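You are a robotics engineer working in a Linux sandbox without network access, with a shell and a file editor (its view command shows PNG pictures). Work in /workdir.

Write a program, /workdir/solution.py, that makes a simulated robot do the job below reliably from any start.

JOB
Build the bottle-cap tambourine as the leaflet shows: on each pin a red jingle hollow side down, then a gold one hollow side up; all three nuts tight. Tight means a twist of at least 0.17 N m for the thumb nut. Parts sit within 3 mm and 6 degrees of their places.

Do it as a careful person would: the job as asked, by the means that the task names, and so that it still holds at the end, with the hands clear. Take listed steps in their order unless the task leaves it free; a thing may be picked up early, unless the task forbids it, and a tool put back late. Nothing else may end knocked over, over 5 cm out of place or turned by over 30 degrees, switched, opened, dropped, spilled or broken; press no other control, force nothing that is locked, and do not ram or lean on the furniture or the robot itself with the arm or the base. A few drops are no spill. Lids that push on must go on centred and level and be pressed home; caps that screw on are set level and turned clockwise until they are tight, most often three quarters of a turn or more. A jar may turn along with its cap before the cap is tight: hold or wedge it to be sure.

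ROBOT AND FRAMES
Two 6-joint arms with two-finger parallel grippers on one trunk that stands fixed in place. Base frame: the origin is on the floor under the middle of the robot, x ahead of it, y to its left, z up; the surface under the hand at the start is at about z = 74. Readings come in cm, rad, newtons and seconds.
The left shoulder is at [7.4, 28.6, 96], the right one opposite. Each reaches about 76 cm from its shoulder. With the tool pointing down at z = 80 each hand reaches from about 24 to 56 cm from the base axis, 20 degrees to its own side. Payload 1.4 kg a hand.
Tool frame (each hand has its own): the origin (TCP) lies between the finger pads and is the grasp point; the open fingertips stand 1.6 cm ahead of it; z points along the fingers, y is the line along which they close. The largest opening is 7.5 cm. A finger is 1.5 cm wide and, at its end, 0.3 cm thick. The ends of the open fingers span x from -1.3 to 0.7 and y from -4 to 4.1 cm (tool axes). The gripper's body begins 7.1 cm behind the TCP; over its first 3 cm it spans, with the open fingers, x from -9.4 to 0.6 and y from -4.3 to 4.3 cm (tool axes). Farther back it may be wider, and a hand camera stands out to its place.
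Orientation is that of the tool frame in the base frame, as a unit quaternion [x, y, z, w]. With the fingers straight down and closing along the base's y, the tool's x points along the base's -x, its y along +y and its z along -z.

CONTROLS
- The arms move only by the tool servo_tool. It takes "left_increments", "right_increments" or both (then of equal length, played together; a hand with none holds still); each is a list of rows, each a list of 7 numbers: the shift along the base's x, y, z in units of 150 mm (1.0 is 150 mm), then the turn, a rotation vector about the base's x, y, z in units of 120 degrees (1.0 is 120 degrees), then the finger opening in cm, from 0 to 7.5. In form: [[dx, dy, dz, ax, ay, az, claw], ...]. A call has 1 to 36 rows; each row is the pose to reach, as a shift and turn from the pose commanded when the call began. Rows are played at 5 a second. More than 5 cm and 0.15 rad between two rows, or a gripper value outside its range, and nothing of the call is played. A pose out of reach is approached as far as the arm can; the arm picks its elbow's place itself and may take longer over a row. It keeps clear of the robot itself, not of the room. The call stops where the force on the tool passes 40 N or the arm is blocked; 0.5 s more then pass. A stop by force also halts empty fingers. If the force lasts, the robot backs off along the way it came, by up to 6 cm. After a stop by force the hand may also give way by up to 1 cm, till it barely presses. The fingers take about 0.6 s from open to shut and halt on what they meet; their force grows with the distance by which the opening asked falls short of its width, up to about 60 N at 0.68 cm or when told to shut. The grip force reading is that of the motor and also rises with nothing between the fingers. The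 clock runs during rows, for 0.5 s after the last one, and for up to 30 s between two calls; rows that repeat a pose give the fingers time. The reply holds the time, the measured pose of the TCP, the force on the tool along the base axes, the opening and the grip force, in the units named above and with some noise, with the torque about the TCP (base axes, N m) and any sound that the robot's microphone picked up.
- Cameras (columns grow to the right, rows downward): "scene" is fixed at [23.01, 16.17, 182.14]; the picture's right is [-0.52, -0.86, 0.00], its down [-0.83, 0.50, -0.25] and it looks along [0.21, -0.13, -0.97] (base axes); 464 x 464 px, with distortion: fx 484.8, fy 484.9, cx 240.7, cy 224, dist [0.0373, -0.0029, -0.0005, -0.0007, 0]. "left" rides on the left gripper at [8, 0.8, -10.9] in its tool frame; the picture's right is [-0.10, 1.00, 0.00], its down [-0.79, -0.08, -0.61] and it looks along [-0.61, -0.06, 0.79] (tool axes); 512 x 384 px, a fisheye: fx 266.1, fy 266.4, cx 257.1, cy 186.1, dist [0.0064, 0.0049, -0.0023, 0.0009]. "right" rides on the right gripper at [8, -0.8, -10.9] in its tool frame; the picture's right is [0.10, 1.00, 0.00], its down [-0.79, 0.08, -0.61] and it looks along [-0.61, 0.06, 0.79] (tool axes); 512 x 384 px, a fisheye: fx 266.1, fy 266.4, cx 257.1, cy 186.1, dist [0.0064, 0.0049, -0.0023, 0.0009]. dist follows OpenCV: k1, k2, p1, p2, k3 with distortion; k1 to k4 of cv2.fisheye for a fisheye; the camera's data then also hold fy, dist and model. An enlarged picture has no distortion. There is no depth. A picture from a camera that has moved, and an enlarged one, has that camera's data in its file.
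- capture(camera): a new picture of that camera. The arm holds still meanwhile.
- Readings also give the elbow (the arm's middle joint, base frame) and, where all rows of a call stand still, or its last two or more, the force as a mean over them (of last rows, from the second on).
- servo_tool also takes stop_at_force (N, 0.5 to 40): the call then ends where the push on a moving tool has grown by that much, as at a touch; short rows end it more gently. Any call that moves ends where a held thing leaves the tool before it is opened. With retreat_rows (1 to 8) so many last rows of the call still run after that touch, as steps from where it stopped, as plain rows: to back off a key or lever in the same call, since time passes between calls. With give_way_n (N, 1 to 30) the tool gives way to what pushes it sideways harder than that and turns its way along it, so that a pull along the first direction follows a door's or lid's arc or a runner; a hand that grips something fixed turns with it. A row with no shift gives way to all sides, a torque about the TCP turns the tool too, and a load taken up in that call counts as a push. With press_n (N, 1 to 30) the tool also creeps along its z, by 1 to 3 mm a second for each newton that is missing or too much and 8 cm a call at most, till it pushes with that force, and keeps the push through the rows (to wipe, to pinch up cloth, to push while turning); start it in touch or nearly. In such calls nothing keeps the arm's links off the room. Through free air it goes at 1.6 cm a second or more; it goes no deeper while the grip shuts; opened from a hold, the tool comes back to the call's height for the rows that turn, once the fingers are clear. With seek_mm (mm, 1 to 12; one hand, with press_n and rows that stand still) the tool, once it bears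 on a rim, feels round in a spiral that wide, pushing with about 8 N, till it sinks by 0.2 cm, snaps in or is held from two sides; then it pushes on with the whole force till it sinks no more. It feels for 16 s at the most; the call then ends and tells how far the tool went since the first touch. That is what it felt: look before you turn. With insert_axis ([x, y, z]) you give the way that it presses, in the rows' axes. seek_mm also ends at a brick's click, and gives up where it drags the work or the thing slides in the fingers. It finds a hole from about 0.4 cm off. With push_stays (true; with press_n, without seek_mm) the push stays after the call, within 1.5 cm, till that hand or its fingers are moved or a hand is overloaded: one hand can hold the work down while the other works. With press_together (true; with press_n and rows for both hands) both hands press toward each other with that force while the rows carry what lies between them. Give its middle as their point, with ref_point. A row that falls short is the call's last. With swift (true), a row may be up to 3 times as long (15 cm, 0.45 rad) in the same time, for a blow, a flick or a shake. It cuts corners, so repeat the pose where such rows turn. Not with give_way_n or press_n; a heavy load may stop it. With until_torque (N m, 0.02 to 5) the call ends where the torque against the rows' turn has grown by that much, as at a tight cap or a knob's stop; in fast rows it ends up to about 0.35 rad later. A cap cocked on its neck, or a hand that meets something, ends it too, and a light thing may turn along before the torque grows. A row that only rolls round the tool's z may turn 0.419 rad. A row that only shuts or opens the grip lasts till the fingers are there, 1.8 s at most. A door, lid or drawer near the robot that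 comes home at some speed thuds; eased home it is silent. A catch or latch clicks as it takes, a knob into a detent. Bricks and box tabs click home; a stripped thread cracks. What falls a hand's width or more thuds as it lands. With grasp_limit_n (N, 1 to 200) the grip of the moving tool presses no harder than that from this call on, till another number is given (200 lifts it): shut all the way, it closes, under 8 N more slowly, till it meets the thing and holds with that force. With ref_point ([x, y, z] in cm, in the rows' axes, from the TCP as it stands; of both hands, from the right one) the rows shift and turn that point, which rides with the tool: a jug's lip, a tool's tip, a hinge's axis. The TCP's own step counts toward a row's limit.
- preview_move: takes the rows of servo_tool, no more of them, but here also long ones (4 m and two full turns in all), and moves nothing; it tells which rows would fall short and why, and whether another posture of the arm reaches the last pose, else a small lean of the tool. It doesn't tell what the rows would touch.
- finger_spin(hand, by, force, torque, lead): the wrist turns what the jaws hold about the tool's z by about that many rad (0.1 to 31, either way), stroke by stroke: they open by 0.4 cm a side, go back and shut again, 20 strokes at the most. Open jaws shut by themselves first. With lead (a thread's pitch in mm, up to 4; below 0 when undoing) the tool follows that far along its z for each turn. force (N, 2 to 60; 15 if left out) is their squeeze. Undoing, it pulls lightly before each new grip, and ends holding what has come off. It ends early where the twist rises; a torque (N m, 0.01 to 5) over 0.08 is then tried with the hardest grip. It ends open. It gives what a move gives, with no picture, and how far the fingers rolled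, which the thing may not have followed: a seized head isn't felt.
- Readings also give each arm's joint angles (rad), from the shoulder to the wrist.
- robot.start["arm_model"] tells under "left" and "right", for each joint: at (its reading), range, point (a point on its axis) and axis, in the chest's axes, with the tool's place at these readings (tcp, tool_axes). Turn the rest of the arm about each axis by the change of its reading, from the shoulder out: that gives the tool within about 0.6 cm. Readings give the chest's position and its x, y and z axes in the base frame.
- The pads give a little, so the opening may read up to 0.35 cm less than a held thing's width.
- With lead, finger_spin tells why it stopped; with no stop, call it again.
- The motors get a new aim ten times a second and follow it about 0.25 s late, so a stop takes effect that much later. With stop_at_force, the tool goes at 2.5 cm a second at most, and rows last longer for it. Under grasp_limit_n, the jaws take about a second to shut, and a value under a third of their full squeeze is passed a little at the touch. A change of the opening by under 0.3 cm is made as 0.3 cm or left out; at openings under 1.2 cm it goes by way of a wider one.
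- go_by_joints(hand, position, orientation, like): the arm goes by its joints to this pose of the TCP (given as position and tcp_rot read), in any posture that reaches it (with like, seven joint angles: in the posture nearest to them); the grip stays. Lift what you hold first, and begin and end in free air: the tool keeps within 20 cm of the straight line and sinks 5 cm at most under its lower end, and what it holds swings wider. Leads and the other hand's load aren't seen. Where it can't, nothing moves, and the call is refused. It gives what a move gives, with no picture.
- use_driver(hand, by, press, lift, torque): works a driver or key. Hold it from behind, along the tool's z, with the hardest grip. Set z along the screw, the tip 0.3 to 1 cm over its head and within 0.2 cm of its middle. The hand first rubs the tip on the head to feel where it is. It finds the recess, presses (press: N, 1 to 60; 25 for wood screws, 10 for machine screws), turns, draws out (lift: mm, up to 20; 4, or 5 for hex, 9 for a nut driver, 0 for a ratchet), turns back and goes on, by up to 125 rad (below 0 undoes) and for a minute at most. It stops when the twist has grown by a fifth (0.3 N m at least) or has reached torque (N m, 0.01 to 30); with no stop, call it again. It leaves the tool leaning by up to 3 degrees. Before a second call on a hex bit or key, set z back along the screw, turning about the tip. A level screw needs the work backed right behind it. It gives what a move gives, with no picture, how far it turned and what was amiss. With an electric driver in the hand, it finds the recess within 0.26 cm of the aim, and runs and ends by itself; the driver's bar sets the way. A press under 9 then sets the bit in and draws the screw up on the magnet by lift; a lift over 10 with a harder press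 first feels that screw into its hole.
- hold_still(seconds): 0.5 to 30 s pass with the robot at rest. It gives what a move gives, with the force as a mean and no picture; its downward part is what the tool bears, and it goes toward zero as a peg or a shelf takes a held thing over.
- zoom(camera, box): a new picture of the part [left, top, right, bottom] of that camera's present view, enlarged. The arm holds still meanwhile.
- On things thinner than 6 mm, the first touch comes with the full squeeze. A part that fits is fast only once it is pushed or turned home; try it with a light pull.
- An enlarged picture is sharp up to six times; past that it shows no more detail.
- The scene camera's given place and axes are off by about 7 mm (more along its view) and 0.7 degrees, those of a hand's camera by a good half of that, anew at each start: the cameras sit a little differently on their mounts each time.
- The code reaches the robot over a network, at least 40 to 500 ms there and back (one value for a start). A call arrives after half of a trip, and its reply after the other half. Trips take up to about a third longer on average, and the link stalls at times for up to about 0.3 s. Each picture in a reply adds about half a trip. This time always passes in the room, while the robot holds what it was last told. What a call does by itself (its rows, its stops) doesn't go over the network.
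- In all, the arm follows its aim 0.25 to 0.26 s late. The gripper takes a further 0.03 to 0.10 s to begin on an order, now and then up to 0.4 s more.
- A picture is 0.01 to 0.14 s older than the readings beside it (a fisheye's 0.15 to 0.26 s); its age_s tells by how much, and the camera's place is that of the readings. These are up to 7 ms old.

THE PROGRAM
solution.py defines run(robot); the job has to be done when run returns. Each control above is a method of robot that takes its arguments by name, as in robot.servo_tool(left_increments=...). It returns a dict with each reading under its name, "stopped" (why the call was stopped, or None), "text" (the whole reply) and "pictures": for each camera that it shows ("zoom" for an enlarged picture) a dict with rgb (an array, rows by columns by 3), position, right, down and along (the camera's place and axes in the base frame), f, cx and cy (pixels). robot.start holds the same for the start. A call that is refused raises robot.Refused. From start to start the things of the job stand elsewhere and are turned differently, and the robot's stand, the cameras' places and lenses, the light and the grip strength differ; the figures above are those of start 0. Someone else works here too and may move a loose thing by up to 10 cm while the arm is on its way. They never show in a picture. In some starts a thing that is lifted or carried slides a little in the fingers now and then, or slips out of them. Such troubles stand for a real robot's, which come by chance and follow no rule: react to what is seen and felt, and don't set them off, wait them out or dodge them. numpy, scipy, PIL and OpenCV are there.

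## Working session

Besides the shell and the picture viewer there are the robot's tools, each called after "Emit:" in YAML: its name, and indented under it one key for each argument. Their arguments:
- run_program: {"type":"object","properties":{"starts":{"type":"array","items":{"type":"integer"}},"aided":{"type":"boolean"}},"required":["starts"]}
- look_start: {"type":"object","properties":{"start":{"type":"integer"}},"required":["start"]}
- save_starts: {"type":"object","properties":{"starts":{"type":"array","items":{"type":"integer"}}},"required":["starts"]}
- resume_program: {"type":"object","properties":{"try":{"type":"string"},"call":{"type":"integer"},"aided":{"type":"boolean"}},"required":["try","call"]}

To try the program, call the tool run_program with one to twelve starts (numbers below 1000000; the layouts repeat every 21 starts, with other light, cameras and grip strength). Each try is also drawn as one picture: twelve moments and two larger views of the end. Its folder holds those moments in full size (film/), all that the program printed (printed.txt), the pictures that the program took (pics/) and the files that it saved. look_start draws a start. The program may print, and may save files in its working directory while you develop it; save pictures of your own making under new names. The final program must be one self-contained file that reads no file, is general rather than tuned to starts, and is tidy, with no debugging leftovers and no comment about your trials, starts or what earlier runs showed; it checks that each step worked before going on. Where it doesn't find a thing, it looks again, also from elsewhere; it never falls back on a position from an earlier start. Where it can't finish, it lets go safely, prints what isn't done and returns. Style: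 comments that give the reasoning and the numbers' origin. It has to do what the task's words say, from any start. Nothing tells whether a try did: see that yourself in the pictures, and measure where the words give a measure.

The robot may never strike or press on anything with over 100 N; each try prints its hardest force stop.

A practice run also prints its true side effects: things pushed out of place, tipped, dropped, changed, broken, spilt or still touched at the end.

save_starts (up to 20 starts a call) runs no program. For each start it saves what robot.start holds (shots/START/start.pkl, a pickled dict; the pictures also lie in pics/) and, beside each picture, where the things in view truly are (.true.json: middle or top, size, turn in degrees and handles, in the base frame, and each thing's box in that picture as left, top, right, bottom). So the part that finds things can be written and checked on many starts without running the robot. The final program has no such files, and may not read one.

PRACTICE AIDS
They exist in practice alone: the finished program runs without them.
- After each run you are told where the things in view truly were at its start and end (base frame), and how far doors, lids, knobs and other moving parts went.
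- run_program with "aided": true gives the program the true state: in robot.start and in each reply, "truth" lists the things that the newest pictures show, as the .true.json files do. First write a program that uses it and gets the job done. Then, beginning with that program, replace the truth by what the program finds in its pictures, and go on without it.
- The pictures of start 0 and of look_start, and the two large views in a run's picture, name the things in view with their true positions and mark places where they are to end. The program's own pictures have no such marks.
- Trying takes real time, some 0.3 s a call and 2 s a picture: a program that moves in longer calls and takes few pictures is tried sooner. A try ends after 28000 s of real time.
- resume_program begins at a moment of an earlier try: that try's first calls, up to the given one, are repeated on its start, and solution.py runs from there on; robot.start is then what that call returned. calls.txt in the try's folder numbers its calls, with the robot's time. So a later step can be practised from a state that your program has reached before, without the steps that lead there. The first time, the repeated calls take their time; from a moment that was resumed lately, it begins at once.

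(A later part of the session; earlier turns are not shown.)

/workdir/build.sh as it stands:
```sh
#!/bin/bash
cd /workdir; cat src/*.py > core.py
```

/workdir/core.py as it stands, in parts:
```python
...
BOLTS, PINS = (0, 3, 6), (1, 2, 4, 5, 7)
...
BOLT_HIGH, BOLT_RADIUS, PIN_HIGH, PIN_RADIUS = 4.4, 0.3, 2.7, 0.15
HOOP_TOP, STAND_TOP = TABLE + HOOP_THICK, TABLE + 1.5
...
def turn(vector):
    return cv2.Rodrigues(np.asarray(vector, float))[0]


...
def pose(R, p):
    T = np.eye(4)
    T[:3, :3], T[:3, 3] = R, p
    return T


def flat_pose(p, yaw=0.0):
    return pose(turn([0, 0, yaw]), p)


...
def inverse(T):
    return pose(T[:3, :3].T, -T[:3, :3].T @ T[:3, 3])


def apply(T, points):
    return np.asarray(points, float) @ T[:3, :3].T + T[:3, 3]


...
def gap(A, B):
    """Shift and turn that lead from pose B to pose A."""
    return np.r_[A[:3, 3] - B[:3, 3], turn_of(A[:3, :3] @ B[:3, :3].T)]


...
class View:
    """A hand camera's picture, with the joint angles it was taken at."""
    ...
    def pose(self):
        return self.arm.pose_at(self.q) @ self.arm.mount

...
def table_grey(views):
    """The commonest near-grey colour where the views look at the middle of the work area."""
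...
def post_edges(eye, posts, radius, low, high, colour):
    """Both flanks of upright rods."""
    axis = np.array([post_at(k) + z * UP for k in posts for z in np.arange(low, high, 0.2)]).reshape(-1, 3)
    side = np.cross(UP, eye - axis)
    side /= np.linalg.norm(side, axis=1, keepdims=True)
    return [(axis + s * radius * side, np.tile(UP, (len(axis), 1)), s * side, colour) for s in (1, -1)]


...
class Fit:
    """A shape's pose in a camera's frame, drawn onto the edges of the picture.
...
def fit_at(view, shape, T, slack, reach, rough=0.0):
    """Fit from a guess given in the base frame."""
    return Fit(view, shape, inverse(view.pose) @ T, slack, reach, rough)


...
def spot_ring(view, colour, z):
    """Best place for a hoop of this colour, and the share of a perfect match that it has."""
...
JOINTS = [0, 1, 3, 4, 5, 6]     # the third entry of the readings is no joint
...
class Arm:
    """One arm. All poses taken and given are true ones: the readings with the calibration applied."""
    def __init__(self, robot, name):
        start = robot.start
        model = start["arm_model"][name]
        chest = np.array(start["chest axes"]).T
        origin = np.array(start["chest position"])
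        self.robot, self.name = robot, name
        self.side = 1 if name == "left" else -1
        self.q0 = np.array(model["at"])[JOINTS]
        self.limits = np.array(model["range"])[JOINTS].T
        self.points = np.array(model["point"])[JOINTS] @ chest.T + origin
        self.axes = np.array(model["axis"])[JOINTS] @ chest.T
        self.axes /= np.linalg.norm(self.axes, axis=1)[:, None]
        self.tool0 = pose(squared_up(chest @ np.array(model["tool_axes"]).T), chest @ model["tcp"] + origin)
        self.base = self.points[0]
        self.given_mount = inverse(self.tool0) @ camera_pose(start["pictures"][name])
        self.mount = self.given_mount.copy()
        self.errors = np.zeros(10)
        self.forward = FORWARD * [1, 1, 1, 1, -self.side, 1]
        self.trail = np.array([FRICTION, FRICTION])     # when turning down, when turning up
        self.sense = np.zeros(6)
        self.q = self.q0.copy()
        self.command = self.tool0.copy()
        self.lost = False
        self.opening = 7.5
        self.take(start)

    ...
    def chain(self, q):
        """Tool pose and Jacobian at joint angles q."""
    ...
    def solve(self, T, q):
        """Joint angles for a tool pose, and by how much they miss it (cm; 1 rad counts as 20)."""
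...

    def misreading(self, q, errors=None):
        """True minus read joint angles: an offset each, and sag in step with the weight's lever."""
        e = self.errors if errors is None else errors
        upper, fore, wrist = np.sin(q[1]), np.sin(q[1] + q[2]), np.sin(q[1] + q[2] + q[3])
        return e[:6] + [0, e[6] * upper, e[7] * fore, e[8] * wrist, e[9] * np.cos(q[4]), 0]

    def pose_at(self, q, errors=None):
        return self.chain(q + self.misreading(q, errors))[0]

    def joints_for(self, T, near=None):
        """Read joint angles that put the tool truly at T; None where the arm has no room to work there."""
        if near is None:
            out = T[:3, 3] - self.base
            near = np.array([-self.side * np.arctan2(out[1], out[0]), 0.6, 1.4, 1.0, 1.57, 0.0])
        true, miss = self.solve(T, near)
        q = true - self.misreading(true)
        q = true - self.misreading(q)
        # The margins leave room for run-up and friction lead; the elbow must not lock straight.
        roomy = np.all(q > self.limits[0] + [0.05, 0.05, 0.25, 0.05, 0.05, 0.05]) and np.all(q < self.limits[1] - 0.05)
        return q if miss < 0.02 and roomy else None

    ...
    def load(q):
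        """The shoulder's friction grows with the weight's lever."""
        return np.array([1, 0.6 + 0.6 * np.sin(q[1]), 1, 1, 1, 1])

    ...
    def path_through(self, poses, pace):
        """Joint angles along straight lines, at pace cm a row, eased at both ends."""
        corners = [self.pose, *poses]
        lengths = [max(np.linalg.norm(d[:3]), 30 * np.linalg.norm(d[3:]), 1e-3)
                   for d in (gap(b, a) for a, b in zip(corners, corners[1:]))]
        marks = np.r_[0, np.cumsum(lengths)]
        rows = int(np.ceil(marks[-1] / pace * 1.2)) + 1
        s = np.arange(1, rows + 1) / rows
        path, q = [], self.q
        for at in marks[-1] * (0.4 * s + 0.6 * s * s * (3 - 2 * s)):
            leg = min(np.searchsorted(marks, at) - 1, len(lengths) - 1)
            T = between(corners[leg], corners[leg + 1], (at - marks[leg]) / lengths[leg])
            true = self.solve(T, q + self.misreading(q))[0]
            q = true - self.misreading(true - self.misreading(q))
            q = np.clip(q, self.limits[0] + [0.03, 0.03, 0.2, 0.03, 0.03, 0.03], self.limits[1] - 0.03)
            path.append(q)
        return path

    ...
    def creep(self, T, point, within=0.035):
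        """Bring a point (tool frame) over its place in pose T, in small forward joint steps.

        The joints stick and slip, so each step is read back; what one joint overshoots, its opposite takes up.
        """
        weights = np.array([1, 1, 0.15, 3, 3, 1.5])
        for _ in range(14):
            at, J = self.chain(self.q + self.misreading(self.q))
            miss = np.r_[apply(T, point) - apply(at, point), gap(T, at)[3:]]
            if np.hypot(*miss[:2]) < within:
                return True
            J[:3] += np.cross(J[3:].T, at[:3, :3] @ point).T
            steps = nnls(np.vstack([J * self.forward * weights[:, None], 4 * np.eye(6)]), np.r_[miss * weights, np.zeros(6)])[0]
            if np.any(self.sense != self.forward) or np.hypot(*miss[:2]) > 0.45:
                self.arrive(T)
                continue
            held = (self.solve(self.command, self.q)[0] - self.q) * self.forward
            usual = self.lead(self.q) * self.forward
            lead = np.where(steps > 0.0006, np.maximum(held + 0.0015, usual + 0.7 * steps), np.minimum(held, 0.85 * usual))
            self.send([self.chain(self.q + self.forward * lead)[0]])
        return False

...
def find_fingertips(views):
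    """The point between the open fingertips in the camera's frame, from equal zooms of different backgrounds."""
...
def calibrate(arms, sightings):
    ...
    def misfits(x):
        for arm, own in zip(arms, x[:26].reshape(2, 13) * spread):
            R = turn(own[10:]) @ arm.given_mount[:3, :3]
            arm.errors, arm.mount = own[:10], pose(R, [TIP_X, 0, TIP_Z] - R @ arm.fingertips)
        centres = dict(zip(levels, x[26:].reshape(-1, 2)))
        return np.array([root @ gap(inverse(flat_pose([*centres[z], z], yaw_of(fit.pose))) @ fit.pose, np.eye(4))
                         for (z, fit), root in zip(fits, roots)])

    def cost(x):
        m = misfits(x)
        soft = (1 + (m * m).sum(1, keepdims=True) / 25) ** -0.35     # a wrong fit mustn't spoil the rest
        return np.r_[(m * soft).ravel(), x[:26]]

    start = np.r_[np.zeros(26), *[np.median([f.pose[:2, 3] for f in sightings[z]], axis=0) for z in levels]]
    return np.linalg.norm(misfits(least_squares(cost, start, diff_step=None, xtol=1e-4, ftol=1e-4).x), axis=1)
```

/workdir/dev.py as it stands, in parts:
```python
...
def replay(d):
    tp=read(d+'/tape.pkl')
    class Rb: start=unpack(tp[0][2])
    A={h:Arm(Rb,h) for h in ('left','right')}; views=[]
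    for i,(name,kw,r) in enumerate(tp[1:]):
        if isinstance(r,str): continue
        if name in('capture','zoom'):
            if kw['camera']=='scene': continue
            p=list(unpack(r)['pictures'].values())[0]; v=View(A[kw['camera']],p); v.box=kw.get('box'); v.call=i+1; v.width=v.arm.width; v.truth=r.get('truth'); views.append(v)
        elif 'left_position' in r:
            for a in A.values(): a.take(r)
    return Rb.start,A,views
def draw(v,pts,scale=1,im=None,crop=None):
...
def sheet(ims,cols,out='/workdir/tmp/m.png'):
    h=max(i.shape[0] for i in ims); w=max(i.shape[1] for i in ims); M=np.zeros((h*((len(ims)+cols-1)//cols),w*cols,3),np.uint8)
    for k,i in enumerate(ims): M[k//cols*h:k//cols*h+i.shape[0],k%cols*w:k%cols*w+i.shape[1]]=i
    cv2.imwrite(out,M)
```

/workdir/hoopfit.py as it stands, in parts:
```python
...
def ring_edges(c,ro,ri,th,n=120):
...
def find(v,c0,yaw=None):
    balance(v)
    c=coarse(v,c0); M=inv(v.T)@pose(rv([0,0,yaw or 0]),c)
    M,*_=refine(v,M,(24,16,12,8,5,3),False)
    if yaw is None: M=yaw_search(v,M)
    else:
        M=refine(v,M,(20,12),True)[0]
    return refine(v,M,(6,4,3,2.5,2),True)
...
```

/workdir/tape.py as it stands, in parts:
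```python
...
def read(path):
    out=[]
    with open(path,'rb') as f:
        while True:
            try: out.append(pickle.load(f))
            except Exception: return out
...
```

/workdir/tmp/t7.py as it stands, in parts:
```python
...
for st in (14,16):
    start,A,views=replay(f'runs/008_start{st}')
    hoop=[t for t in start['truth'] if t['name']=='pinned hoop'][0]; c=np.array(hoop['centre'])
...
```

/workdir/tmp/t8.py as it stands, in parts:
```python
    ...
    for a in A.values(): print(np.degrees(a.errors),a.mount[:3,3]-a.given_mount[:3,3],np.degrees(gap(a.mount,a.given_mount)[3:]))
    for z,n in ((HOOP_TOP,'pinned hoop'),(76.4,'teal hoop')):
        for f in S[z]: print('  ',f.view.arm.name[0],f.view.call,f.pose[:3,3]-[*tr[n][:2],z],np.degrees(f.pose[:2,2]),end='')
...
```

```bash
cd /workdir; sed -i 's/v.box=kw.get(.box.);/v.box=kw.get("box"); v.pic=p;/' dev.py; cat > tmp/t9.py <<'E'
from dev import *
import hoopfit, vis
start,A,views=replay('runs/008_start16'); ims=[]
for h,a in A.items():
    vs=[v for v in views if v.arm is a]; a.grey=table_grey([v for v in vs if v.box is None])
    for v in vs:
        print(h,v.call,(v.pic['position']-v.pose[:3,3])*10,end='')
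        if v.box and v.box[1]==0:
            p,sc=spot_ring(v,'wood',HOOP_TOP)
            f=fit_at(v,lambda e:ring_edges(e,'wood'),flat_pose(p),[3,3,2,.08,.08,1e-3],1.5)
            o=vis.View(v.pic,v.pose); M,ww,r,uv=hoopfit.find(o,p); W=v.pose@M
            print('new',f.pose[:3,3],np.degrees(f.pose[:2,2]),'old',W[:3,3],np.degrees(W[:2,2]),end='')
            if v.call==13: ims+=[draw(v,[f.found,uv[ww>.3]],4,crop=[180,130,330,200]),draw(v,[f.found,uv[ww>.3]],4,crop=[180,310,330,380])]
        print()
sheet(ims,2)
E
./py tmp/t9.py
```

```text
left 2 [ 0.7   0.15 -0.02]
left 6 [ 0.2  -0.22 -0.07]
left 7 [ 0.3  -0.22 -0.17]
left 9 [-0.34  0.18  0.11]
left 11 [-0.43  0.05  0.  ]
left 13 [-0.53  0.81 -0.97]new [ 53.75 -12.82  76.15] [-1.79  2.99] old [ 53.75 -12.82  76.16] [-1.78  3.01]
left 15 [-0.81  0.79  0.2 ]new [ 53.02 -12.3   75.23] [-0.43  1.41] old [ 53.02 -12.3   75.24] [-0.45  1.42]
left 17 [-0.61  0.2  -0.26]new [ 53.05 -12.42  75.85] [-0.7  3.3] old [ 53.05 -12.42  75.85] [-0.72  3.31]
left 19 [-0.11 -0.19 -0.07]new [ 53.   -12.35  75.64] [-1.72  3.43] old [ 53.   -12.35  75.65] [-1.72  3.44]
right 4 [-0.22 -0.37  0.06]
right 22 [-0.32 -0.02  0.51]
right 23 [-0.32 -0.12  0.41]
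right 25 [-0.34  0.09  0.02]
right 27 [0.48 0.58 0.05]
right 29 [0.11 0.16 0.08]new [ 51.83 -11.86  73.73] [2.97 0.75] old [ 51.83 -11.86  73.74] [3.01 0.7 ]
right 31 [ 0.38  0.64 -0.01]new [ 51.92 -11.5   73.51] [3.91 1.05] old [ 51.92 -11.5   73.51] [3.91 1.04]
right 33 [-0.21  0.17  0.18]new [95.08 -3.86 74.11] [ 7.58 -0.62] old [93.03 -4.   72.6 ] [17.34  0.03]
right 35 [-0.25 -0.18 -0.08]new [ 52.32 -11.74  73.68] [ 1.47 -0.17] old [ 52.32 -11.74  73.69] [ 1.48 -0.19]
```

View /workdir/tmp/m.png

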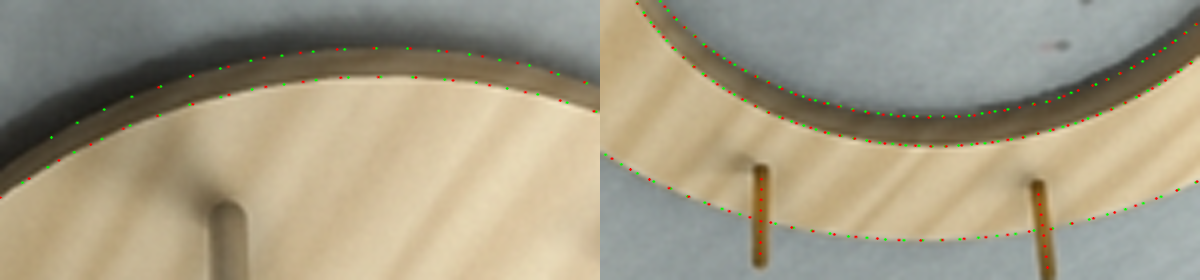

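```bash
cd /workdir; cat > tmp/t9.py <<'E'
from dev import *
for st in (16,14):
  start,A,views=replay(f'runs/008_start{st}')
  for v in views:
    if v.arm.name=='left': print(v.call,v.q,v.arm.chain(v.q)[0][:3,3])
print(A['left'].limits, A['left'].points, A['left'].axes)
tp=read('runs/008_start16/tape.pkl'); print(tp[12][2]['text'])
E
./py tmp/t9.py; cat tmp/t3.py | head -60
```

```text
2 [-0.5   0.05  1.9   1.19  1.57  0.  ] [27.19 41.51 94.87]
6 [-0.35  0.13  1.84  0.68  1.57  0.  ] [41.66 42.85 95.05]
7 [-0.35  0.13  1.84  0.68  1.57  0.  ] [41.66 42.85 95.05]
9 [ 0.25  0.12  1.84  0.68  1.57 -0.  ] [42.7  20.8  95.16]
11 [0.6  0.21 1.72 1.21 1.57 0.  ] [29.22 14.1  94.87]
13 [0.74 1.15 0.35 1.31 1.58 0.02] [45.75 -6.29 90.54]
15 [ 0.58  1.05  0.68  1.08  1.21 -0.78] [50.25 -2.52 87.59]
17 [0.74 0.65 1.52 0.31 1.58 0.01] [45.13 -5.53 86.42]
19 [0.85 0.97 0.81 0.94 1.86 0.57] [ 44.24 -10.02  88.13]
2 [-0.5   0.05  1.89  1.2   1.57  0.  ] [27.1  41.5  95.02]
6 [-0.35  0.13  1.84  0.67  1.57  0.01] [41.57 43.08 95.06]
7 [-0.35  0.13  1.84  0.67  1.57  0.01] [41.57 43.08 95.06]
9 [ 0.25  0.13  1.84  0.67  1.57 -0.  ] [42.83 20.61 95.02]
11 [0.6  0.2  1.72 1.21 1.57 0.  ] [29.11 14.14 95.05]
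13 [0.43 0.83 0.91 1.05 1.58 0.01] [52.18  9.06 91.45]
15 [ 0.23  1.03  0.69  1.17  1.14 -1.02] [57.31 14.42 87.94]
17 [0.43 0.54 1.7  0.25 1.58 0.01] [51.16  9.52 86.2 ]
19 [0.58 0.93 0.89 0.98 1.95 0.81] [52.38  3.13 87.96]
[[-2.58 -1.54  0.03 -1.54  0.03 -2.06]
 [ 3.02  2.06  3.05  1.54  3.11  2.06]] [[  5.99  30.    91.91]
 [  7.39  28.57  96.  ]
 [ 13.45  22.44 120.95]
 [ 31.15   4.51 119.69]
 [ 33.97   1.65 112.33]
 [ 31.19   4.41 108.76]] [[ 0.    0.   -1.  ]
 [ 0.71  0.7   0.  ]
 [ 0.71  0.7   0.  ]
 [ 0.71  0.7   0.  ]
 [ 0.7  -0.71  0.01]
 [ 0.    0.01  1.  ]]
t: 23.1
left_position: [45.75, -6.3, 90.54]
left_tcp_rot: [0.348, 0.922, -0.058, 0.157]
left_force: [-4.7, 6.7, -0.3]
left_torque: [0.01, -0.12, -0.04]
left_width: 7.51
left_grip_force: 0.1
left_joint angles: [0.74, 1.147, 0.0, 0.349, 1.309, 1.578, 0.017]
left_elbow: [25.18, 12.4, 106.79]
right_position: [27.05, -41.49, 94.87]
right_tcp_rot: [0.246, 0.969, 0.002, -0.001]
right_force: [-1.1, -0.6, 2.7]
right_torque: [0.07, 0.01, 0.06]
right_width: 7.51
right_grip_force: 0.1
right_joint angles: [-0.501, 0.056, 0.0, 1.892, 1.196, 1.567, -0.003]
right_elbow: [9.1, -31.72, 122.41]
left joints allow a turn about the tool's z of: [2.094, -2.094]
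chest position: [-0.0, -0.0, 96.01]
chest axes: [[1.0, 0.0, 0.0], [0.0, 1.0, 0.0], [0.0, 0.0, 1.0]]
import sys; sys.path.insert(0,'/workdir')
from vis import *
from scipy.optimize import least_squares
np.set_printoptions(precision=2,suppress=True,linewidth=220)
def nominalX(s,h):
    p=json.load(open(f'shots/7/pics/000_{h}.json')); st=pickle.load(open('shots/7/start.pkl','rb'))
    return inv(Kin(st,h).T0)@cam_pose(p)
def err(A,B): return np.r_[A[:3,3]-B[:3,3],logR(A[:3,:3]@B[:3,:3].T)]
def grav(K,q):
    T,P,A,Ts=K.frames(q)
    ms=[(1.47,(P[1]+P[2])/2,1),(0.98,(P[2]+P[3])/2,2),(0.47,(P[3]+P[4])/2,3),(0.4,(P[4]+P[5])/2,4),(0.7,app(T,[-4.2,0,-8.5]),5),(0.1,app(T,[6,0,-11]),5)]
    return np.array([sum(np.dot(A[j],np.cross(c-P[j],[0,0,-9.81*m]))/100 for m,c,l in ms if l>=j) for j in range(6)])
for st in (7,8,17):
  d=pickle.load(open(f'tmp/fit{st}.pkl','rb')); hp=d['hoop']
  log=pickle.load(open(f'runs/005_start{st}/log.pkl','rb'))['log']
  Hw=pose(rv([0,0,np.radians(hp['yaw']-45)]),[*hp['centre'][:2],74.9])
  for h in ('right','left'):
    K=Kin(d['start'],h); X=nominalX(None,h)
    rs=[r for r in d['res'] if r['h']==h]
    traj=[K.q0]; k=0; qc=K.q0; dead=np.array([.007,.014,.011,.008,.003,.006])
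    for e in log:
        if e['h']!=h: continue
        if e['kind']=='move':
            for T in e['Ts']:
                qc,_=K.ik(T,qc); traj.append(np.clip(traj[-1],qc-dead,qc+dead))
            n0=len(traj)-len(e['Ts'])
            if len(e['Ts'])<6: del traj[n0:]
            else: del traj[-4:]
        elif e['cam']!='scene':
            r=rs[k]; k+=1; r['qq'],_=K.ik(r['Tc']@inv(X),r['q']); r['true']=Hw@inv(r['M'])@inv(X); traj.append(r['qq']); r['i']=len(traj)-1; r['g']=grav(K,r['qq'])
    traj=np.array(traj); rs=[r for r in rs if r['n']>190]
    def play(b):
        o=[traj[0]]
        for q in traj[1:]: o.append(np.clip(o[-1],q-b,q+b))
        return np.array(o)-traj
    def model(x,r,pl):
        return K.fk(r['qq']+x[:6]+pl[r['i']]+x[21:27]*r['g'])@X@pose(rv(x[9:12]),x[6:9])@inv(X)
    def f(x):
        pl=play(np.abs(x[15:21]))
        G=pose(rv([0,0,x[14]]),[x[12],x[13],0]); G=Hw@G@inv(Hw)
        return np.r_[np.concatenate([err(G@r['true'],model(x,r,pl))*[1,1,1,20,20,20] for r in rs]),x[:6]*.3,x[6:9]*.1,x[9:12]*5,x[12:14]*1,x[14]*10,x[21:27]*2]
    x0=np.zeros(27); x0[15:21]=0.003
    s=least_squares(f,x0,loss='soft_l1',f_scale=0.1); x=s.x
    e=f(x)[:len(rs)*6].reshape(-1,6)/[1,1,1,20,20,20]
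    print(st,h,len(rs),'off deg',np.degrees(x[:6]),'cam',x[6:9],np.degrees(x[9:12]),'rms',e[:,:3].std(0),np.degrees(e[:,3:].std(0)))
    print('    play',np.degrees(np.abs(x[15:21])),'compl deg/Nm',np.degrees(x[21:27]),'g',np.mean([r['g'] for r in rs],0),np.std([r['g'] for r in rs],0))
```

```bash
cd /workdir; cat > tmp/t10.py <<'E'
from dev import *
import json
def frames(a,q):
    R,p=np.eye(3),np.zeros(3); P=np.zeros((6,3)); X=np.zeros((6,3))
    for i in range(6):
        P[i],X[i]=R@a.points[i]+p,R@a.axes[i]; R=R@turn(a.axes[i]*(q[i]-a.q0[i])); p=P[i]-R@a.points[i]
    return pose(R,p)@a.tool0,P,X
def grav(a,q):
    T,P,A=frames(a,q)
    ms=[(1.47,(P[1]+P[2])/2,1),(0.98,(P[2]+P[3])/2,2),(0.47,(P[3]+P[4])/2,3),(0.4,(P[4]+P[5])/2,4),(0.7,apply(T,[-4.2,0,-8.5]),5),(0.1,apply(T,[6,0,-11]),5)]
    return np.array([sum(np.dot(A[j],np.cross(c-P[j],[0,0,-9.81*m]))/100 for m,c,l in ms if l>=j) for j in range(6)])
sets=[]
for st in (7,8,17):
    d=pickle.load(open(f'tmp/fit{st}.pkl','rb')); hp=d['hoop']; log=pickle.load(open(f'runs/005_start{st}/log.pkl','rb'))
    class Rb: start=log['start']
    for h in ('left','right'):
        a=Arm(Rb,h); rs=[r for r in d['res'] if r['h']==h and r['n']>190]
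        obs=[(a.solve(r['T'],np.array(r['q']) if len(r['q'])==6 else np.array(r['q'])[JOINTS])[0],r['M']) for r in rs]
        sets.append((st,a,obs,np.r_[hp['centre'][:2],74.9],np.radians(hp['yaw']-45)))
for st in (14,16):
    start,A,views=replay(f'runs/008_start{st}'); hp=[t for t in start['truth'] if t['name']=='pinned hoop'][0]; yaw=np.radians(hp['yaw']-45)
    for h,a in A.items():
        vs=[v for v in views if v.arm is a]; a.grey=table_grey([v for v in vs if v.box is None]); obs=[]
        for v in vs:
            p,sc=spot_ring(v,'wood',HOOP_TOP)
            if sc>0.4 and v.box:
                f=fit_at(v,lambda e:ring_edges(e,'wood'),flat_pose(p,yaw),[3,3,2,.08,.08,1e-3],1.5)
                f=Fit(v,lambda e:ring_edges(e,'wood')+post_edges(e,PINS,PIN_RADIUS,.3,2.4,'gold'),f.local,[1,1,1,.03,.03,.05],.6)
                obs.append((v.q,f.local))
        sets.append((st,a,obs,np.r_[hp['centre'][:2],74.9],yaw))
pickle.dump([(st,a.name,obs,c,y) for st,a,obs,c,y in sets],open('tmp/sets.pkl','wb'))
for mode in ('none','grav','scale','both'):
  print(mode)
  for st,a,obs,c,yaw in sets:
    G=np.array([grav(a,q) for q,_ in obs]); Q=np.array([q for q,_ in obs])
    def f(x):
        H=flat_pose(c+[x[12],x[13],0],yaw+x[14]); r=[]
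        for (q,M),g in zip(obs,G):
            T=a.chain(q+x[:6]+x[15:21]*g*(mode in('grav','both'))+x[21:27]*(q-Q.mean(0))*(mode in('scale','both')))[0]@a.given_mount@pose(turn(x[9:12]),x[6:9])
            r.append(gap(T,H@inverse(M))*[1,1,1,20,20,20])
        return np.r_[np.ravel(r),x[:6]*2,x[6:9]*.2,x[9:12]*15,x[12:14]*2,x[14]*10,x[15:21]*5,x[21:27]*3]
    s=least_squares(f,np.zeros(27)); x=s.x; e=s.fun[:len(obs)*6].reshape(-1,6)
    print(st,a.name[0],len(obs),'rms %.3f %.3f'%(e[:,:3].std(),np.degrees(e[:,3:].std()/20)),'off',np.degrees(x[:6]).round(1),np.degrees(x[15:21])[1:] if mode in('grav','both') else '',x[21:27]*100 if mode in('scale','both') else '')
E
./py tmp/t10.py
```

```text
none
7 l 39 rms 0.093 0.177 off [-0.8  1.2 -0.9  1.8 -0.5 -1.5]  
7 r 38 rms 0.114 0.172 off [-1.3  2.5 -2.4  4.1  0.3  0.6]  
8 l 39 rms 0.071 0.147 off [-0.9  0.   0.6 -0.1 -1.1  0.8]  
8 r 39 rms 0.076 0.150 off [-0.7  0.3  0.1  0.9  0.   4.1]  
17 l 39 rms 0.095 0.159 off [-1.3  0.9 -0.9  1.9 -2.  -2. ]  
17 r 34 rms 0.088 0.149 off [-1.1 -0.6  2.  -1.3 -1.8  3.3]  
14 l 4 rms 0.077 0.103 off [-0.4 -1.1  1.4 -1.1 -0.4  0.9]  
14 r 2 rms 0.046 0.108 off [-0.1  0.8 -1.3  2.2  1.8 -0.9]  
16 l 4 rms 0.145 0.206 off [-0.8  1.3 -1.5  2.7 -0.1 -3.3]  
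16 r 3 rms 0.061 0.101 off [ 0.3 -2.7  2.6 -2.5 -0.5 -3.6]  
grav
7 l 39 rms 0.088 0.166 off [-0.9  2.2 -1.8  1.9 -0.5 -1.5] [-0.08  0.1   0.44  0.78 -0.03] 
7 r 38 rms 0.107 0.160 off [-1.3  3.7 -0.7  4.3  0.3  0.5] [-0.1  -0.39  0.92  0.58 -0.04] 
8 l 39 rms 0.069 0.134 off [-0.9 -0.2  1.6  0.  -1.1  0.8] [ 0.01 -0.23  0.76  0.37 -0.01] 
8 r 39 rms 0.073 0.135 off [-0.7  0.2  0.4  1.   0.1  4.1] [ 0.01 -0.1   0.66  0.78 -0.01] 
17 l 39 rms 0.088 0.136 off [-1.3  1.9 -1.4  2.  -1.9 -2. ] [-0.08  0.05  0.67  0.75 -0.02] 
17 r 34 rms 0.080 0.154 off [-1.  -2.   3.1 -1.1 -1.8  3.3] [ 0.11 -0.23  0.75  0.43 -0.02] 
14 l 4 rms 0.063 0.105 off [-0.4 -2.1 -0.2 -1.2 -0.4  0.9] [0.08 0.28 0.23 0.37 0.  ] 
14 r 2 rms 0.005 0.087 off [-0.  -0.6 -0.   2.2  1.8 -0.8] [ 0.1  -0.22  0.13  0.11 -0.01] 
16 l 4 rms 0.127 0.183 off [-0.8  1.1  3.3  2.3 -0.1 -3.3] [ 0.02 -0.84  0.72  0.1   0.  ] 
16 r 3 rms 0.056 0.093 off [ 0.3 -3.4  0.8 -2.6 -0.5 -3.5] [ 0.06  0.32  0.4  -0.04  0.  ] 
scale
7 l 39 rms 0.083 0.181 off [-0.9  1.5 -1.6  2.3 -0.5 -1.5]  [-1.6  -0.35  0.68 -0.42 -0.88  0.08]
7 r 38 rms 0.093 0.174 off [-1.2  2.9 -3.2  4.7  0.3  0.5]  [-2.73 -1.24  0.53 -0.86 -1.45 -0.03]
8 l 39 rms 0.070 0.137 off [-0.9 -0.1  0.4  0.3 -1.1  0.8]  [ 0.1   0.36  0.25 -0.66 -0.99  0.  ]
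8 r 39 rms 0.074 0.132 off [-0.7  0.4 -0.3  1.4  0.1  4.1]  [-0.57  0.17  0.15 -0.85 -1.74 -0.16]
17 l 39 rms 0.080 0.142 off [-1.3  1.4 -1.6  2.3 -1.9 -2.1]  [-2.56 -0.63  0.61 -0.69 -1.53 -0.28]
17 r 34 rms 0.078 0.153 off [-1.1 -0.9  1.9 -0.9 -1.7  3.3]  [ 0.33  0.69 -0.93 -1.79 -0.98 -0.21]
14 l 4 rms 0.061 0.080 off [-0.4 -1.   1.5 -1.2 -0.3  0.9]  [-0.87 -0.59 -1.24 -1.28 -0.64 -0.35]
14 r 2 rms 0.007 0.023 off [-0.1  0.5 -0.8  1.9  1.8 -0.8]  [ 0.69  0.17 -0.74 -0.38 -0.33 -0.66]
16 l 4 rms 0.132 0.212 off [-0.8  1.1 -1.8  3.2 -0.1 -3.3]  [ 0.83  2.84  1.69  0.77 -0.08  0.32]
16 r 3 rms 0.025 0.065 off [ 0.3 -2.7  2.3 -2.2 -0.5 -3.5]  [ 0.67  1.8  -0.68 -2.65  1.16 -0.15]
both
7 l 39 rms 0.082 0.175 off [-0.9  1.4 -2.   2.1 -0.5 -1.5] [ 0.    0.06  0.48  1.11 -0.02] [-1.61 -0.19  0.89  0.48  0.15  0.07]
7 r 38 rms 0.090 0.165 off [-1.3  1.7 -0.1  4.3  0.3  0.5] [ 0.11 -0.59  1.31  0.54 -0.02] [-2.81 -2.49  0.57  0.86 -0.67 -0.06]
8 l 39 rms 0.068 0.132 off [-0.9  0.7  1.4  0.  -1.1  0.8] [-0.08 -0.2   0.85 -0.04 -0.01] [ 0.09  1.16  0.08  0.22 -0.83  0.  ]
8 r 39 rms 0.072 0.131 off [-0.7  0.6 -0.6  1.3  0.1  4.1] [-0.02  0.02  0.54  0.36 -0.  ] [-0.6   0.6   0.45 -0.   -1.35 -0.16]
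17 l 39 rms 0.078 0.141 off [-1.3  2.  -2.6  2.2 -1.9 -2.1] [-0.06  0.18  0.18  0.92 -0.01] [-2.57  0.17  0.65 -0.41 -0.67 -0.28]
17 r 34 rms 0.077 0.154 off [-1.   0.8  1.8 -0.9 -1.7  3.4] [-0.14  0.01  0.31  0.23  0.  ] [ 0.32  2.27 -0.91 -1.3  -0.9  -0.22]
14 l 4 rms 0.060 0.081 off [-0.4 -0.8 -0.2 -1.3 -0.3  0.9] [-0.03  0.32 -0.04  0.05 -0.  ] [-0.58 -0.35 -1.34 -1.33 -0.53 -0.29]
14 r 2 rms 0.004 0.017 off [-0.   0.  -0.1  1.9  1.8 -0.8] [ 0.05 -0.17  0.27  0.04 -0.  ] [ 0.47  0.02 -0.43 -0.09 -0.26 -0.75]
16 l 4 rms 0.115 0.177 off [-0.8  2.1  2.7  2.6 -0.1 -3.3] [-0.06 -0.81  0.91  0.03 -0.  ] [ 0.33  3.13  1.94  1.41 -0.33  0.13]
16 r 3 rms 0.025 0.068 off [ 0.3 -1.3  0.4 -2.4 -0.5 -3.5] [-0.12  0.37  0.15 -0.08 -0.  ] [ 0.95  2.05 -1.36 -2.61  1.15 -0.09]
```

```bash
cd /workdir; python - <<'E'
s=open('src/30_arm.py').read()
a=s.index('    def misreading('); b=s.index('    def joints_for(')
s=s[:a]+'''    def pose_at(self, q):
        return self.chain(q + self.errors)[0]

'''+s[b:]
s=s.replace("self.errors = np.zeros(10)","self.errors = np.zeros(6)       # true minus read joint angles")
s=s.replace("""        q = true - self.misreading(true)
        q = true - self.misreading(q)
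""","""        q = true - self.errors
""")
s=s.replace("""            true = self.solve(T, q + self.misreading(q))[0]
            q = true - self.misreading(true - self.misreading(q))
""","""            q = self.solve(T, q + self.errors)[0] - self.errors
""")
s=s.replace("self.chain(self.q + self.misreading(self.q))","self.chain(self.q + self.errors)")
open('src/30_arm.py','w').write(s)
s=open('src/35_calibration.py').read()
s=s.replace("""np.r_[[0.04] * 6, [0.008] * 4, [0.004] * 3]     # rad: "2 to 6 degrees" in all, sag, "0.4 degrees\"""","""np.r_[[0.03] * 6, [0.003] * 3]     # rad: the joints add up to 2 to 6 degrees, a camera is 0.4 off""")
s=s.replace("x[:26].reshape(2, 13)","x[:18].reshape(2, 9)").replace("own[10:]","own[6:]").replace("own[:10]","own[:6]").replace("x[26:]","x[18:]").replace("x[:26]","x[:18]").replace("np.zeros(26)","np.zeros(18)").replace("diff_step=None, ","")
open('src/35_calibration.py','w').write(s)
E
./build.sh; grep -n misreading core.py; ./py tmp/t8.py runs/008_start14 runs/008_start16 | cut -c1-700
cat > tmp/t11.py <<'E'
from dev import *
import core
sets=pickle.load(open('tmp/sets.pkl','rb'))
for st,h,obs,c,yaw in sets[:6]:
    log=pickle.load(open(f'runs/005_start{st}/log.pkl','rb'))
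    class Rb: start=log['start']
    a=Arm(Rb,h)
    def f(x):
        H=flat_pose(c+[x[12],x[13],0],yaw+x[14]); r=[]
        for (q,M) in obs:
            T=a.chain(q+x[:6])[0]@pose(turn(x[9:12])@a.given_mount[:3,:3],a.given_mount[:3,3]+x[6:9])
            r.append(gap(T,H@inverse(M))*[1,1,1,20,20,20])
        return np.r_[np.ravel(r),x[:6]*2,x[6:9]*.2,x[9:12]*15,x[12:14]*2,x[14]*10]
    x=least_squares(f,np.zeros(15)).x; mount=pose(turn(x[9:12])@a.given_mount[:3,:3],a.given_mount[:3,3]+x[6:9])
    vs=[View(a,e['pic']) for e in log['log'] if e['kind']=='pic' and e['cam']==h]; a.grey=np.median(vs[0].rgb[:60].reshape(-1,3),0)
    t=find_fingertips(vs[::8]); t2=find_fingertips(vs[3::8]); print(st,h,apply(a.given_mount,t),apply(mount,t),apply(mount,t2))
log=pickle.load(open('runs/004_start0/log.pkl','rb'))
print(type(log),[ (k if not isinstance(log,dict) else k) for k in (log if isinstance(log,dict) else log[0])])
E
./py tmp/t11.py
```

```text
left tips in given tool frame [ 0.66 -0.25  1.2 ]
right tips in given tool frame [ 0.77 -0.2   1.44]
2.6694955825805664 [15.4   2.1   1.58  4.35  5.48  3.06  8.23  3.42  2.75  2.68  4.76  6.04  3.48  2.1 ]
[-0.49 -0.18 -0.44 -0.09 -0.7   1.4 ] [0.   0.26 0.41] [ 0.03 -0.05 -0.01]
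[-0.43  1.4  -2.72  2.85  1.83 -0.99] [-0.11  0.16  0.17] [-0.16 -0.05 -0.  ]
   l 2 [ 0.42 -0.18 -1.19] [ 0.46 -0.55]   l 9 [ 0.59 -0.12 -0.19] [0.06 0.16]   l 13 [ 0.32 -0.15  0.05] [0.17 0.21]   l 15 [ 0.31 -0.29  0.1 ] [0.17 0.43]   l 17 [ 0.62 -0.35  0.08] [0.05 0.48]   l 19 [ 0.36 -0.08  0.22] [0.11 0.1 ]   r 25 [ 0.88 -0.42 -0.17] [-0.08  0.13]   r 27 [ 0.21 -0.14 -0.16] [ 0.28 -0.06]   r 29 [ 0.31 -0.05  0.04] [-0.16 -0.26]   r 31 [ 0.64 -0.01 -0.09] [-0.02 -0.16]
   l 6 [ 0.6   0.14 -0.61] [ 0.32 -0.46]   l 7 [ 0.44  0.25 -0.39] [ 0.39 -0.52]   l 9 [ 0.38 -0.04 -0.31] [0.32 0.06]   l 11 [ 0.35  0.1  -0.37] [0.07 0.2 ]
left tips in given tool frame [0.53 0.26 1.85]
right tips in given tool frame [ 0.8  -0.17  2.23]
2.2484169006347656 [ 3.98  3.21 14.78  5.    5.92  2.38  3.49  2.37  2.05  3.68  3.14  5.03  6.04  2.92]
[-2.08  1.13 -1.78  3.26 -0.56 -3.07] [ 0.14 -0.29 -0.24] [-0.16 -0.08  0.01]
[ 0.68 -0.39 -0.51 -1.54 -1.16 -4.23] [-0.1   0.14 -0.6 ] [-0.1  -0.24 -0.07]
   l 9 [ 0.78  1.11 -0.17] [0.41 0.18]   l 11 [ 0.48  0.93 -0.17] [0.52 0.49]   l 13 [0.93 0.67 0.67] [-0.24  0.91]   l 15 [ 0.37  1.04 -0.05] [0.51 0.39]   l 17 [0.78 0.79 0.09] [0.23 0.49]   l 19 [0.52 1.11 0.1 ] [0.07 0.34]   r 4 [ 0.41  1.04 -0.11] [ 0.34 -0.62]   r 22 [0.61 0.84 0.05] [ 0.15 -0.25]   r 25 [ 0.63  0.99 -0.02] [ 0.43 -0.42]   r 29 [0.44 1.05 0.18] [ 0.68 -0.67]   r 31 [0.54 1.06 0.18] [ 0.36 -0.28]   r 35 [0.59 1.09 0.07] [ 0.35 -0.93]
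   l 6 [-0.18  1.79 -0.57] [ 0.44 -0.01]   l 9 [-0.12  1.59 -0.29] [0.47 0.12]
7 left [-1.79  0.21  5.65] [-1.83  0.34  5.71] [-5.28 -0.02  7.92]
7 right [-5.86  0.3   9.03] [-5.75  0.46  8.8 ] [-7.2   0.64  9.77]
8 left [-4.5  -0.06  7.84] [-4.77  0.09  7.34] [-2.81  0.84  4.07]
8 right [-2.36  1.27  4.12] [-2.59  1.58  4.36] [-6.9   0.84 10.14]
17 left [-1.55  0.46  5.15] [-1.66  0.61  4.66] [-6.66 -0.39  9.13]
17 right [-6.18  0.57  9.96] [-6.65  0.73  9.72] [-6.66  0.73  9.72]
<class 'list'> ['kind', 'h', 'Ts', 'r']
```

```bash
cd /workdir; python - <<'E'
s=open('src/30_arm.py').read()
s=s.replace('''    def pose_at(self, q):
        return self.chain(q + self.errors)[0]
''','''    def misreading(self, q):
        """True minus read joint angles: an offset each, and sag in step with the weight's lever."""
        levers = [np.sin(q[1]), np.sin(q[1] + q[2]), np.sin(q[1] + q[2] + q[3]), np.cos(q[4])]
        return self.errors[:6] + np.r_[0, self.errors[6:] * levers, 0]

    def pose_at(self, q):
        return self.chain(q + self.misreading(q))[0]
''')
s=s.replace("self.errors = np.zeros(6)       # true minus read joint angles","self.errors = np.zeros(10)")
s=s.replace("""        q = true - self.errors
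""","""        q = true - self.misreading(true - self.misreading(true))
""")
s=s.replace("""            q = self.solve(T, q + self.errors)[0] - self.errors
""","""            true = self.solve(T, q + self.misreading(q))[0]
            q = true - self.misreading(true - self.misreading(q))
""")
s=s.replace("self.chain(self.q + self.errors)","self.chain(self.q + self.misreading(self.q))")
open('src/30_arm.py','w').write(s)
s=open('src/35_calibration.py').read()
s=s.replace("""np.r_[[0.03] * 6, [0.003] * 3]     # rad: the joints add up to 2 to 6 degrees, a camera is 0.4 off""","""np.r_[[0.03] * 6, [0.008] * 4, [0.003] * 3]     # rad: offsets of a few degrees, sag, camera tilt
    usual = np.r_[[0] * 6, 0.012, 0, 0.01, 0.01, [0] * 3]     # the weight bends the arm down""")
s=s.replace("x[:18].reshape(2, 9) * spread","x[:26].reshape(2, 13) * spread + usual").replace("own[6:]","own[10:]").replace("own[:6]","own[:10]").replace("x[18:]","x[26:]").replace("x[:18]","x[:26]").replace("np.zeros(18)","np.zeros(26)")
open('src/35_calibration.py','w').write(s)
E
./build.sh; grep -n "claw\|opening\|grip" runs/005_start7/solution.py | head; python - <<'E'
s=open('/workdir/tmp/t11.py').read()
s=s.replace("    t=find_fingertips(vs[::8])","    core.TIP_SPAN=0.3+[e['r'][h+'_width'] for e in log['log'] if e['kind']=='move' and e['h']==h][3]; print(core.TIP_SPAN)\n    t=find_fingertips(vs[::8])")
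s=s[:s.index("log=pickle.load(open('runs/004")]+'''
log=pickle.load(open('runs/004_start0/log.pkl','rb'))
class Rb: start=pickle.load(open('shots/0/start.pkl','rb'))
w=0
for e in log[:30]:
    if e['kind']=='move': h=e['h']; w=e['r'][h+'_width']
    elif e['cam']!='scene' and w>1.5:
        a=Arm(Rb,h); v=View(a,e['pic']); a.grey=np.array([150,150,150.])
        out=[]
        for c in (0.1,0.3,0.5):
            core.TIP_SPAN=w+c; out.append(apply(a.given_mount,find_fingertips([v])))
        print(h,w,*out)
'''
open('/workdir/tmp/t11.py','w').write(s)
E
./py tmp/t11.py
```

```text
2.7399999999999998
7 left [ 0.68 -0.18  1.02] [ 0.64 -0.02  1.08] [ 0.64 -0.03  1.08]
2.8099999999999996
7 right [ 0.5  -0.14  1.36] [0.56 0.05 1.09] [0.55 0.05 1.1 ]
2.8499999999999996
8 left [ 0.89 -0.17  1.78] [ 0.61 -0.05  1.28] [ 0.63 -0.05  1.27]
2.82
8 right [ 0.83 -0.24  1.11] [0.61 0.08 1.36] [0.61 0.08 1.36]
2.82
17 left [ 0.7  -0.05  1.74] [0.6  0.11 1.26] [0.59 0.11 1.26]
2.76
17 right [ 1.08 -0.15  1.46] [0.64 0.04 1.24] [0.67 0.04 1.19]
left 7.5 [1.1  0.06 0.27] [0.95 0.02 0.51] [ 0.88 -0.05  0.62]
right 7.5 [ 1.04 -0.06  0.46] [ 0.86 -0.04  0.76] [ 0.67 -0.02  1.06]
right 7.5 [ 1.04 -0.03  0.47] [ 0.85 -0.01  0.77] [0.67 0.01 1.07]
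right 4.2 [ 1.21 -0.07  0.2 ] [ 0.9  -0.04  0.71] [ 0.58 -0.01  1.23]
right 4.2 [ 1.19 -0.04  0.23] [ 0.87 -0.01  0.74] [0.56 0.02 1.26]
right 3.2 [ 1.32 -0.08  0.03] [ 0.91 -0.04  0.69] [0.5  0.01 1.35]
right 3.2 [ 1.29 -0.05  0.06] [ 0.88 -0.01  0.72] [0.47 0.03 1.38]
right 2.0 [ 1.58 -0.11 -0.39] [ 0.96 -0.05  0.6 ] [0.34 0.02 1.6 ]
right 2.0 [ 1.53 -0.08 -0.31] [ 0.9  -0.01  0.69] [0.28 0.05 1.69]
right 4.47 [ 1.17 -0.06  0.27] [ 0.87 -0.03  0.75] [ 0.57 -0.    1.24]
right 4.47 [ 1.18 -0.04  0.26] [ 0.87 -0.01  0.74] [0.57 0.02 1.23]
right 4.47 [ 1.17 -0.04  0.28] [ 0.87 -0.01  0.77] [0.56 0.03 1.25]
```

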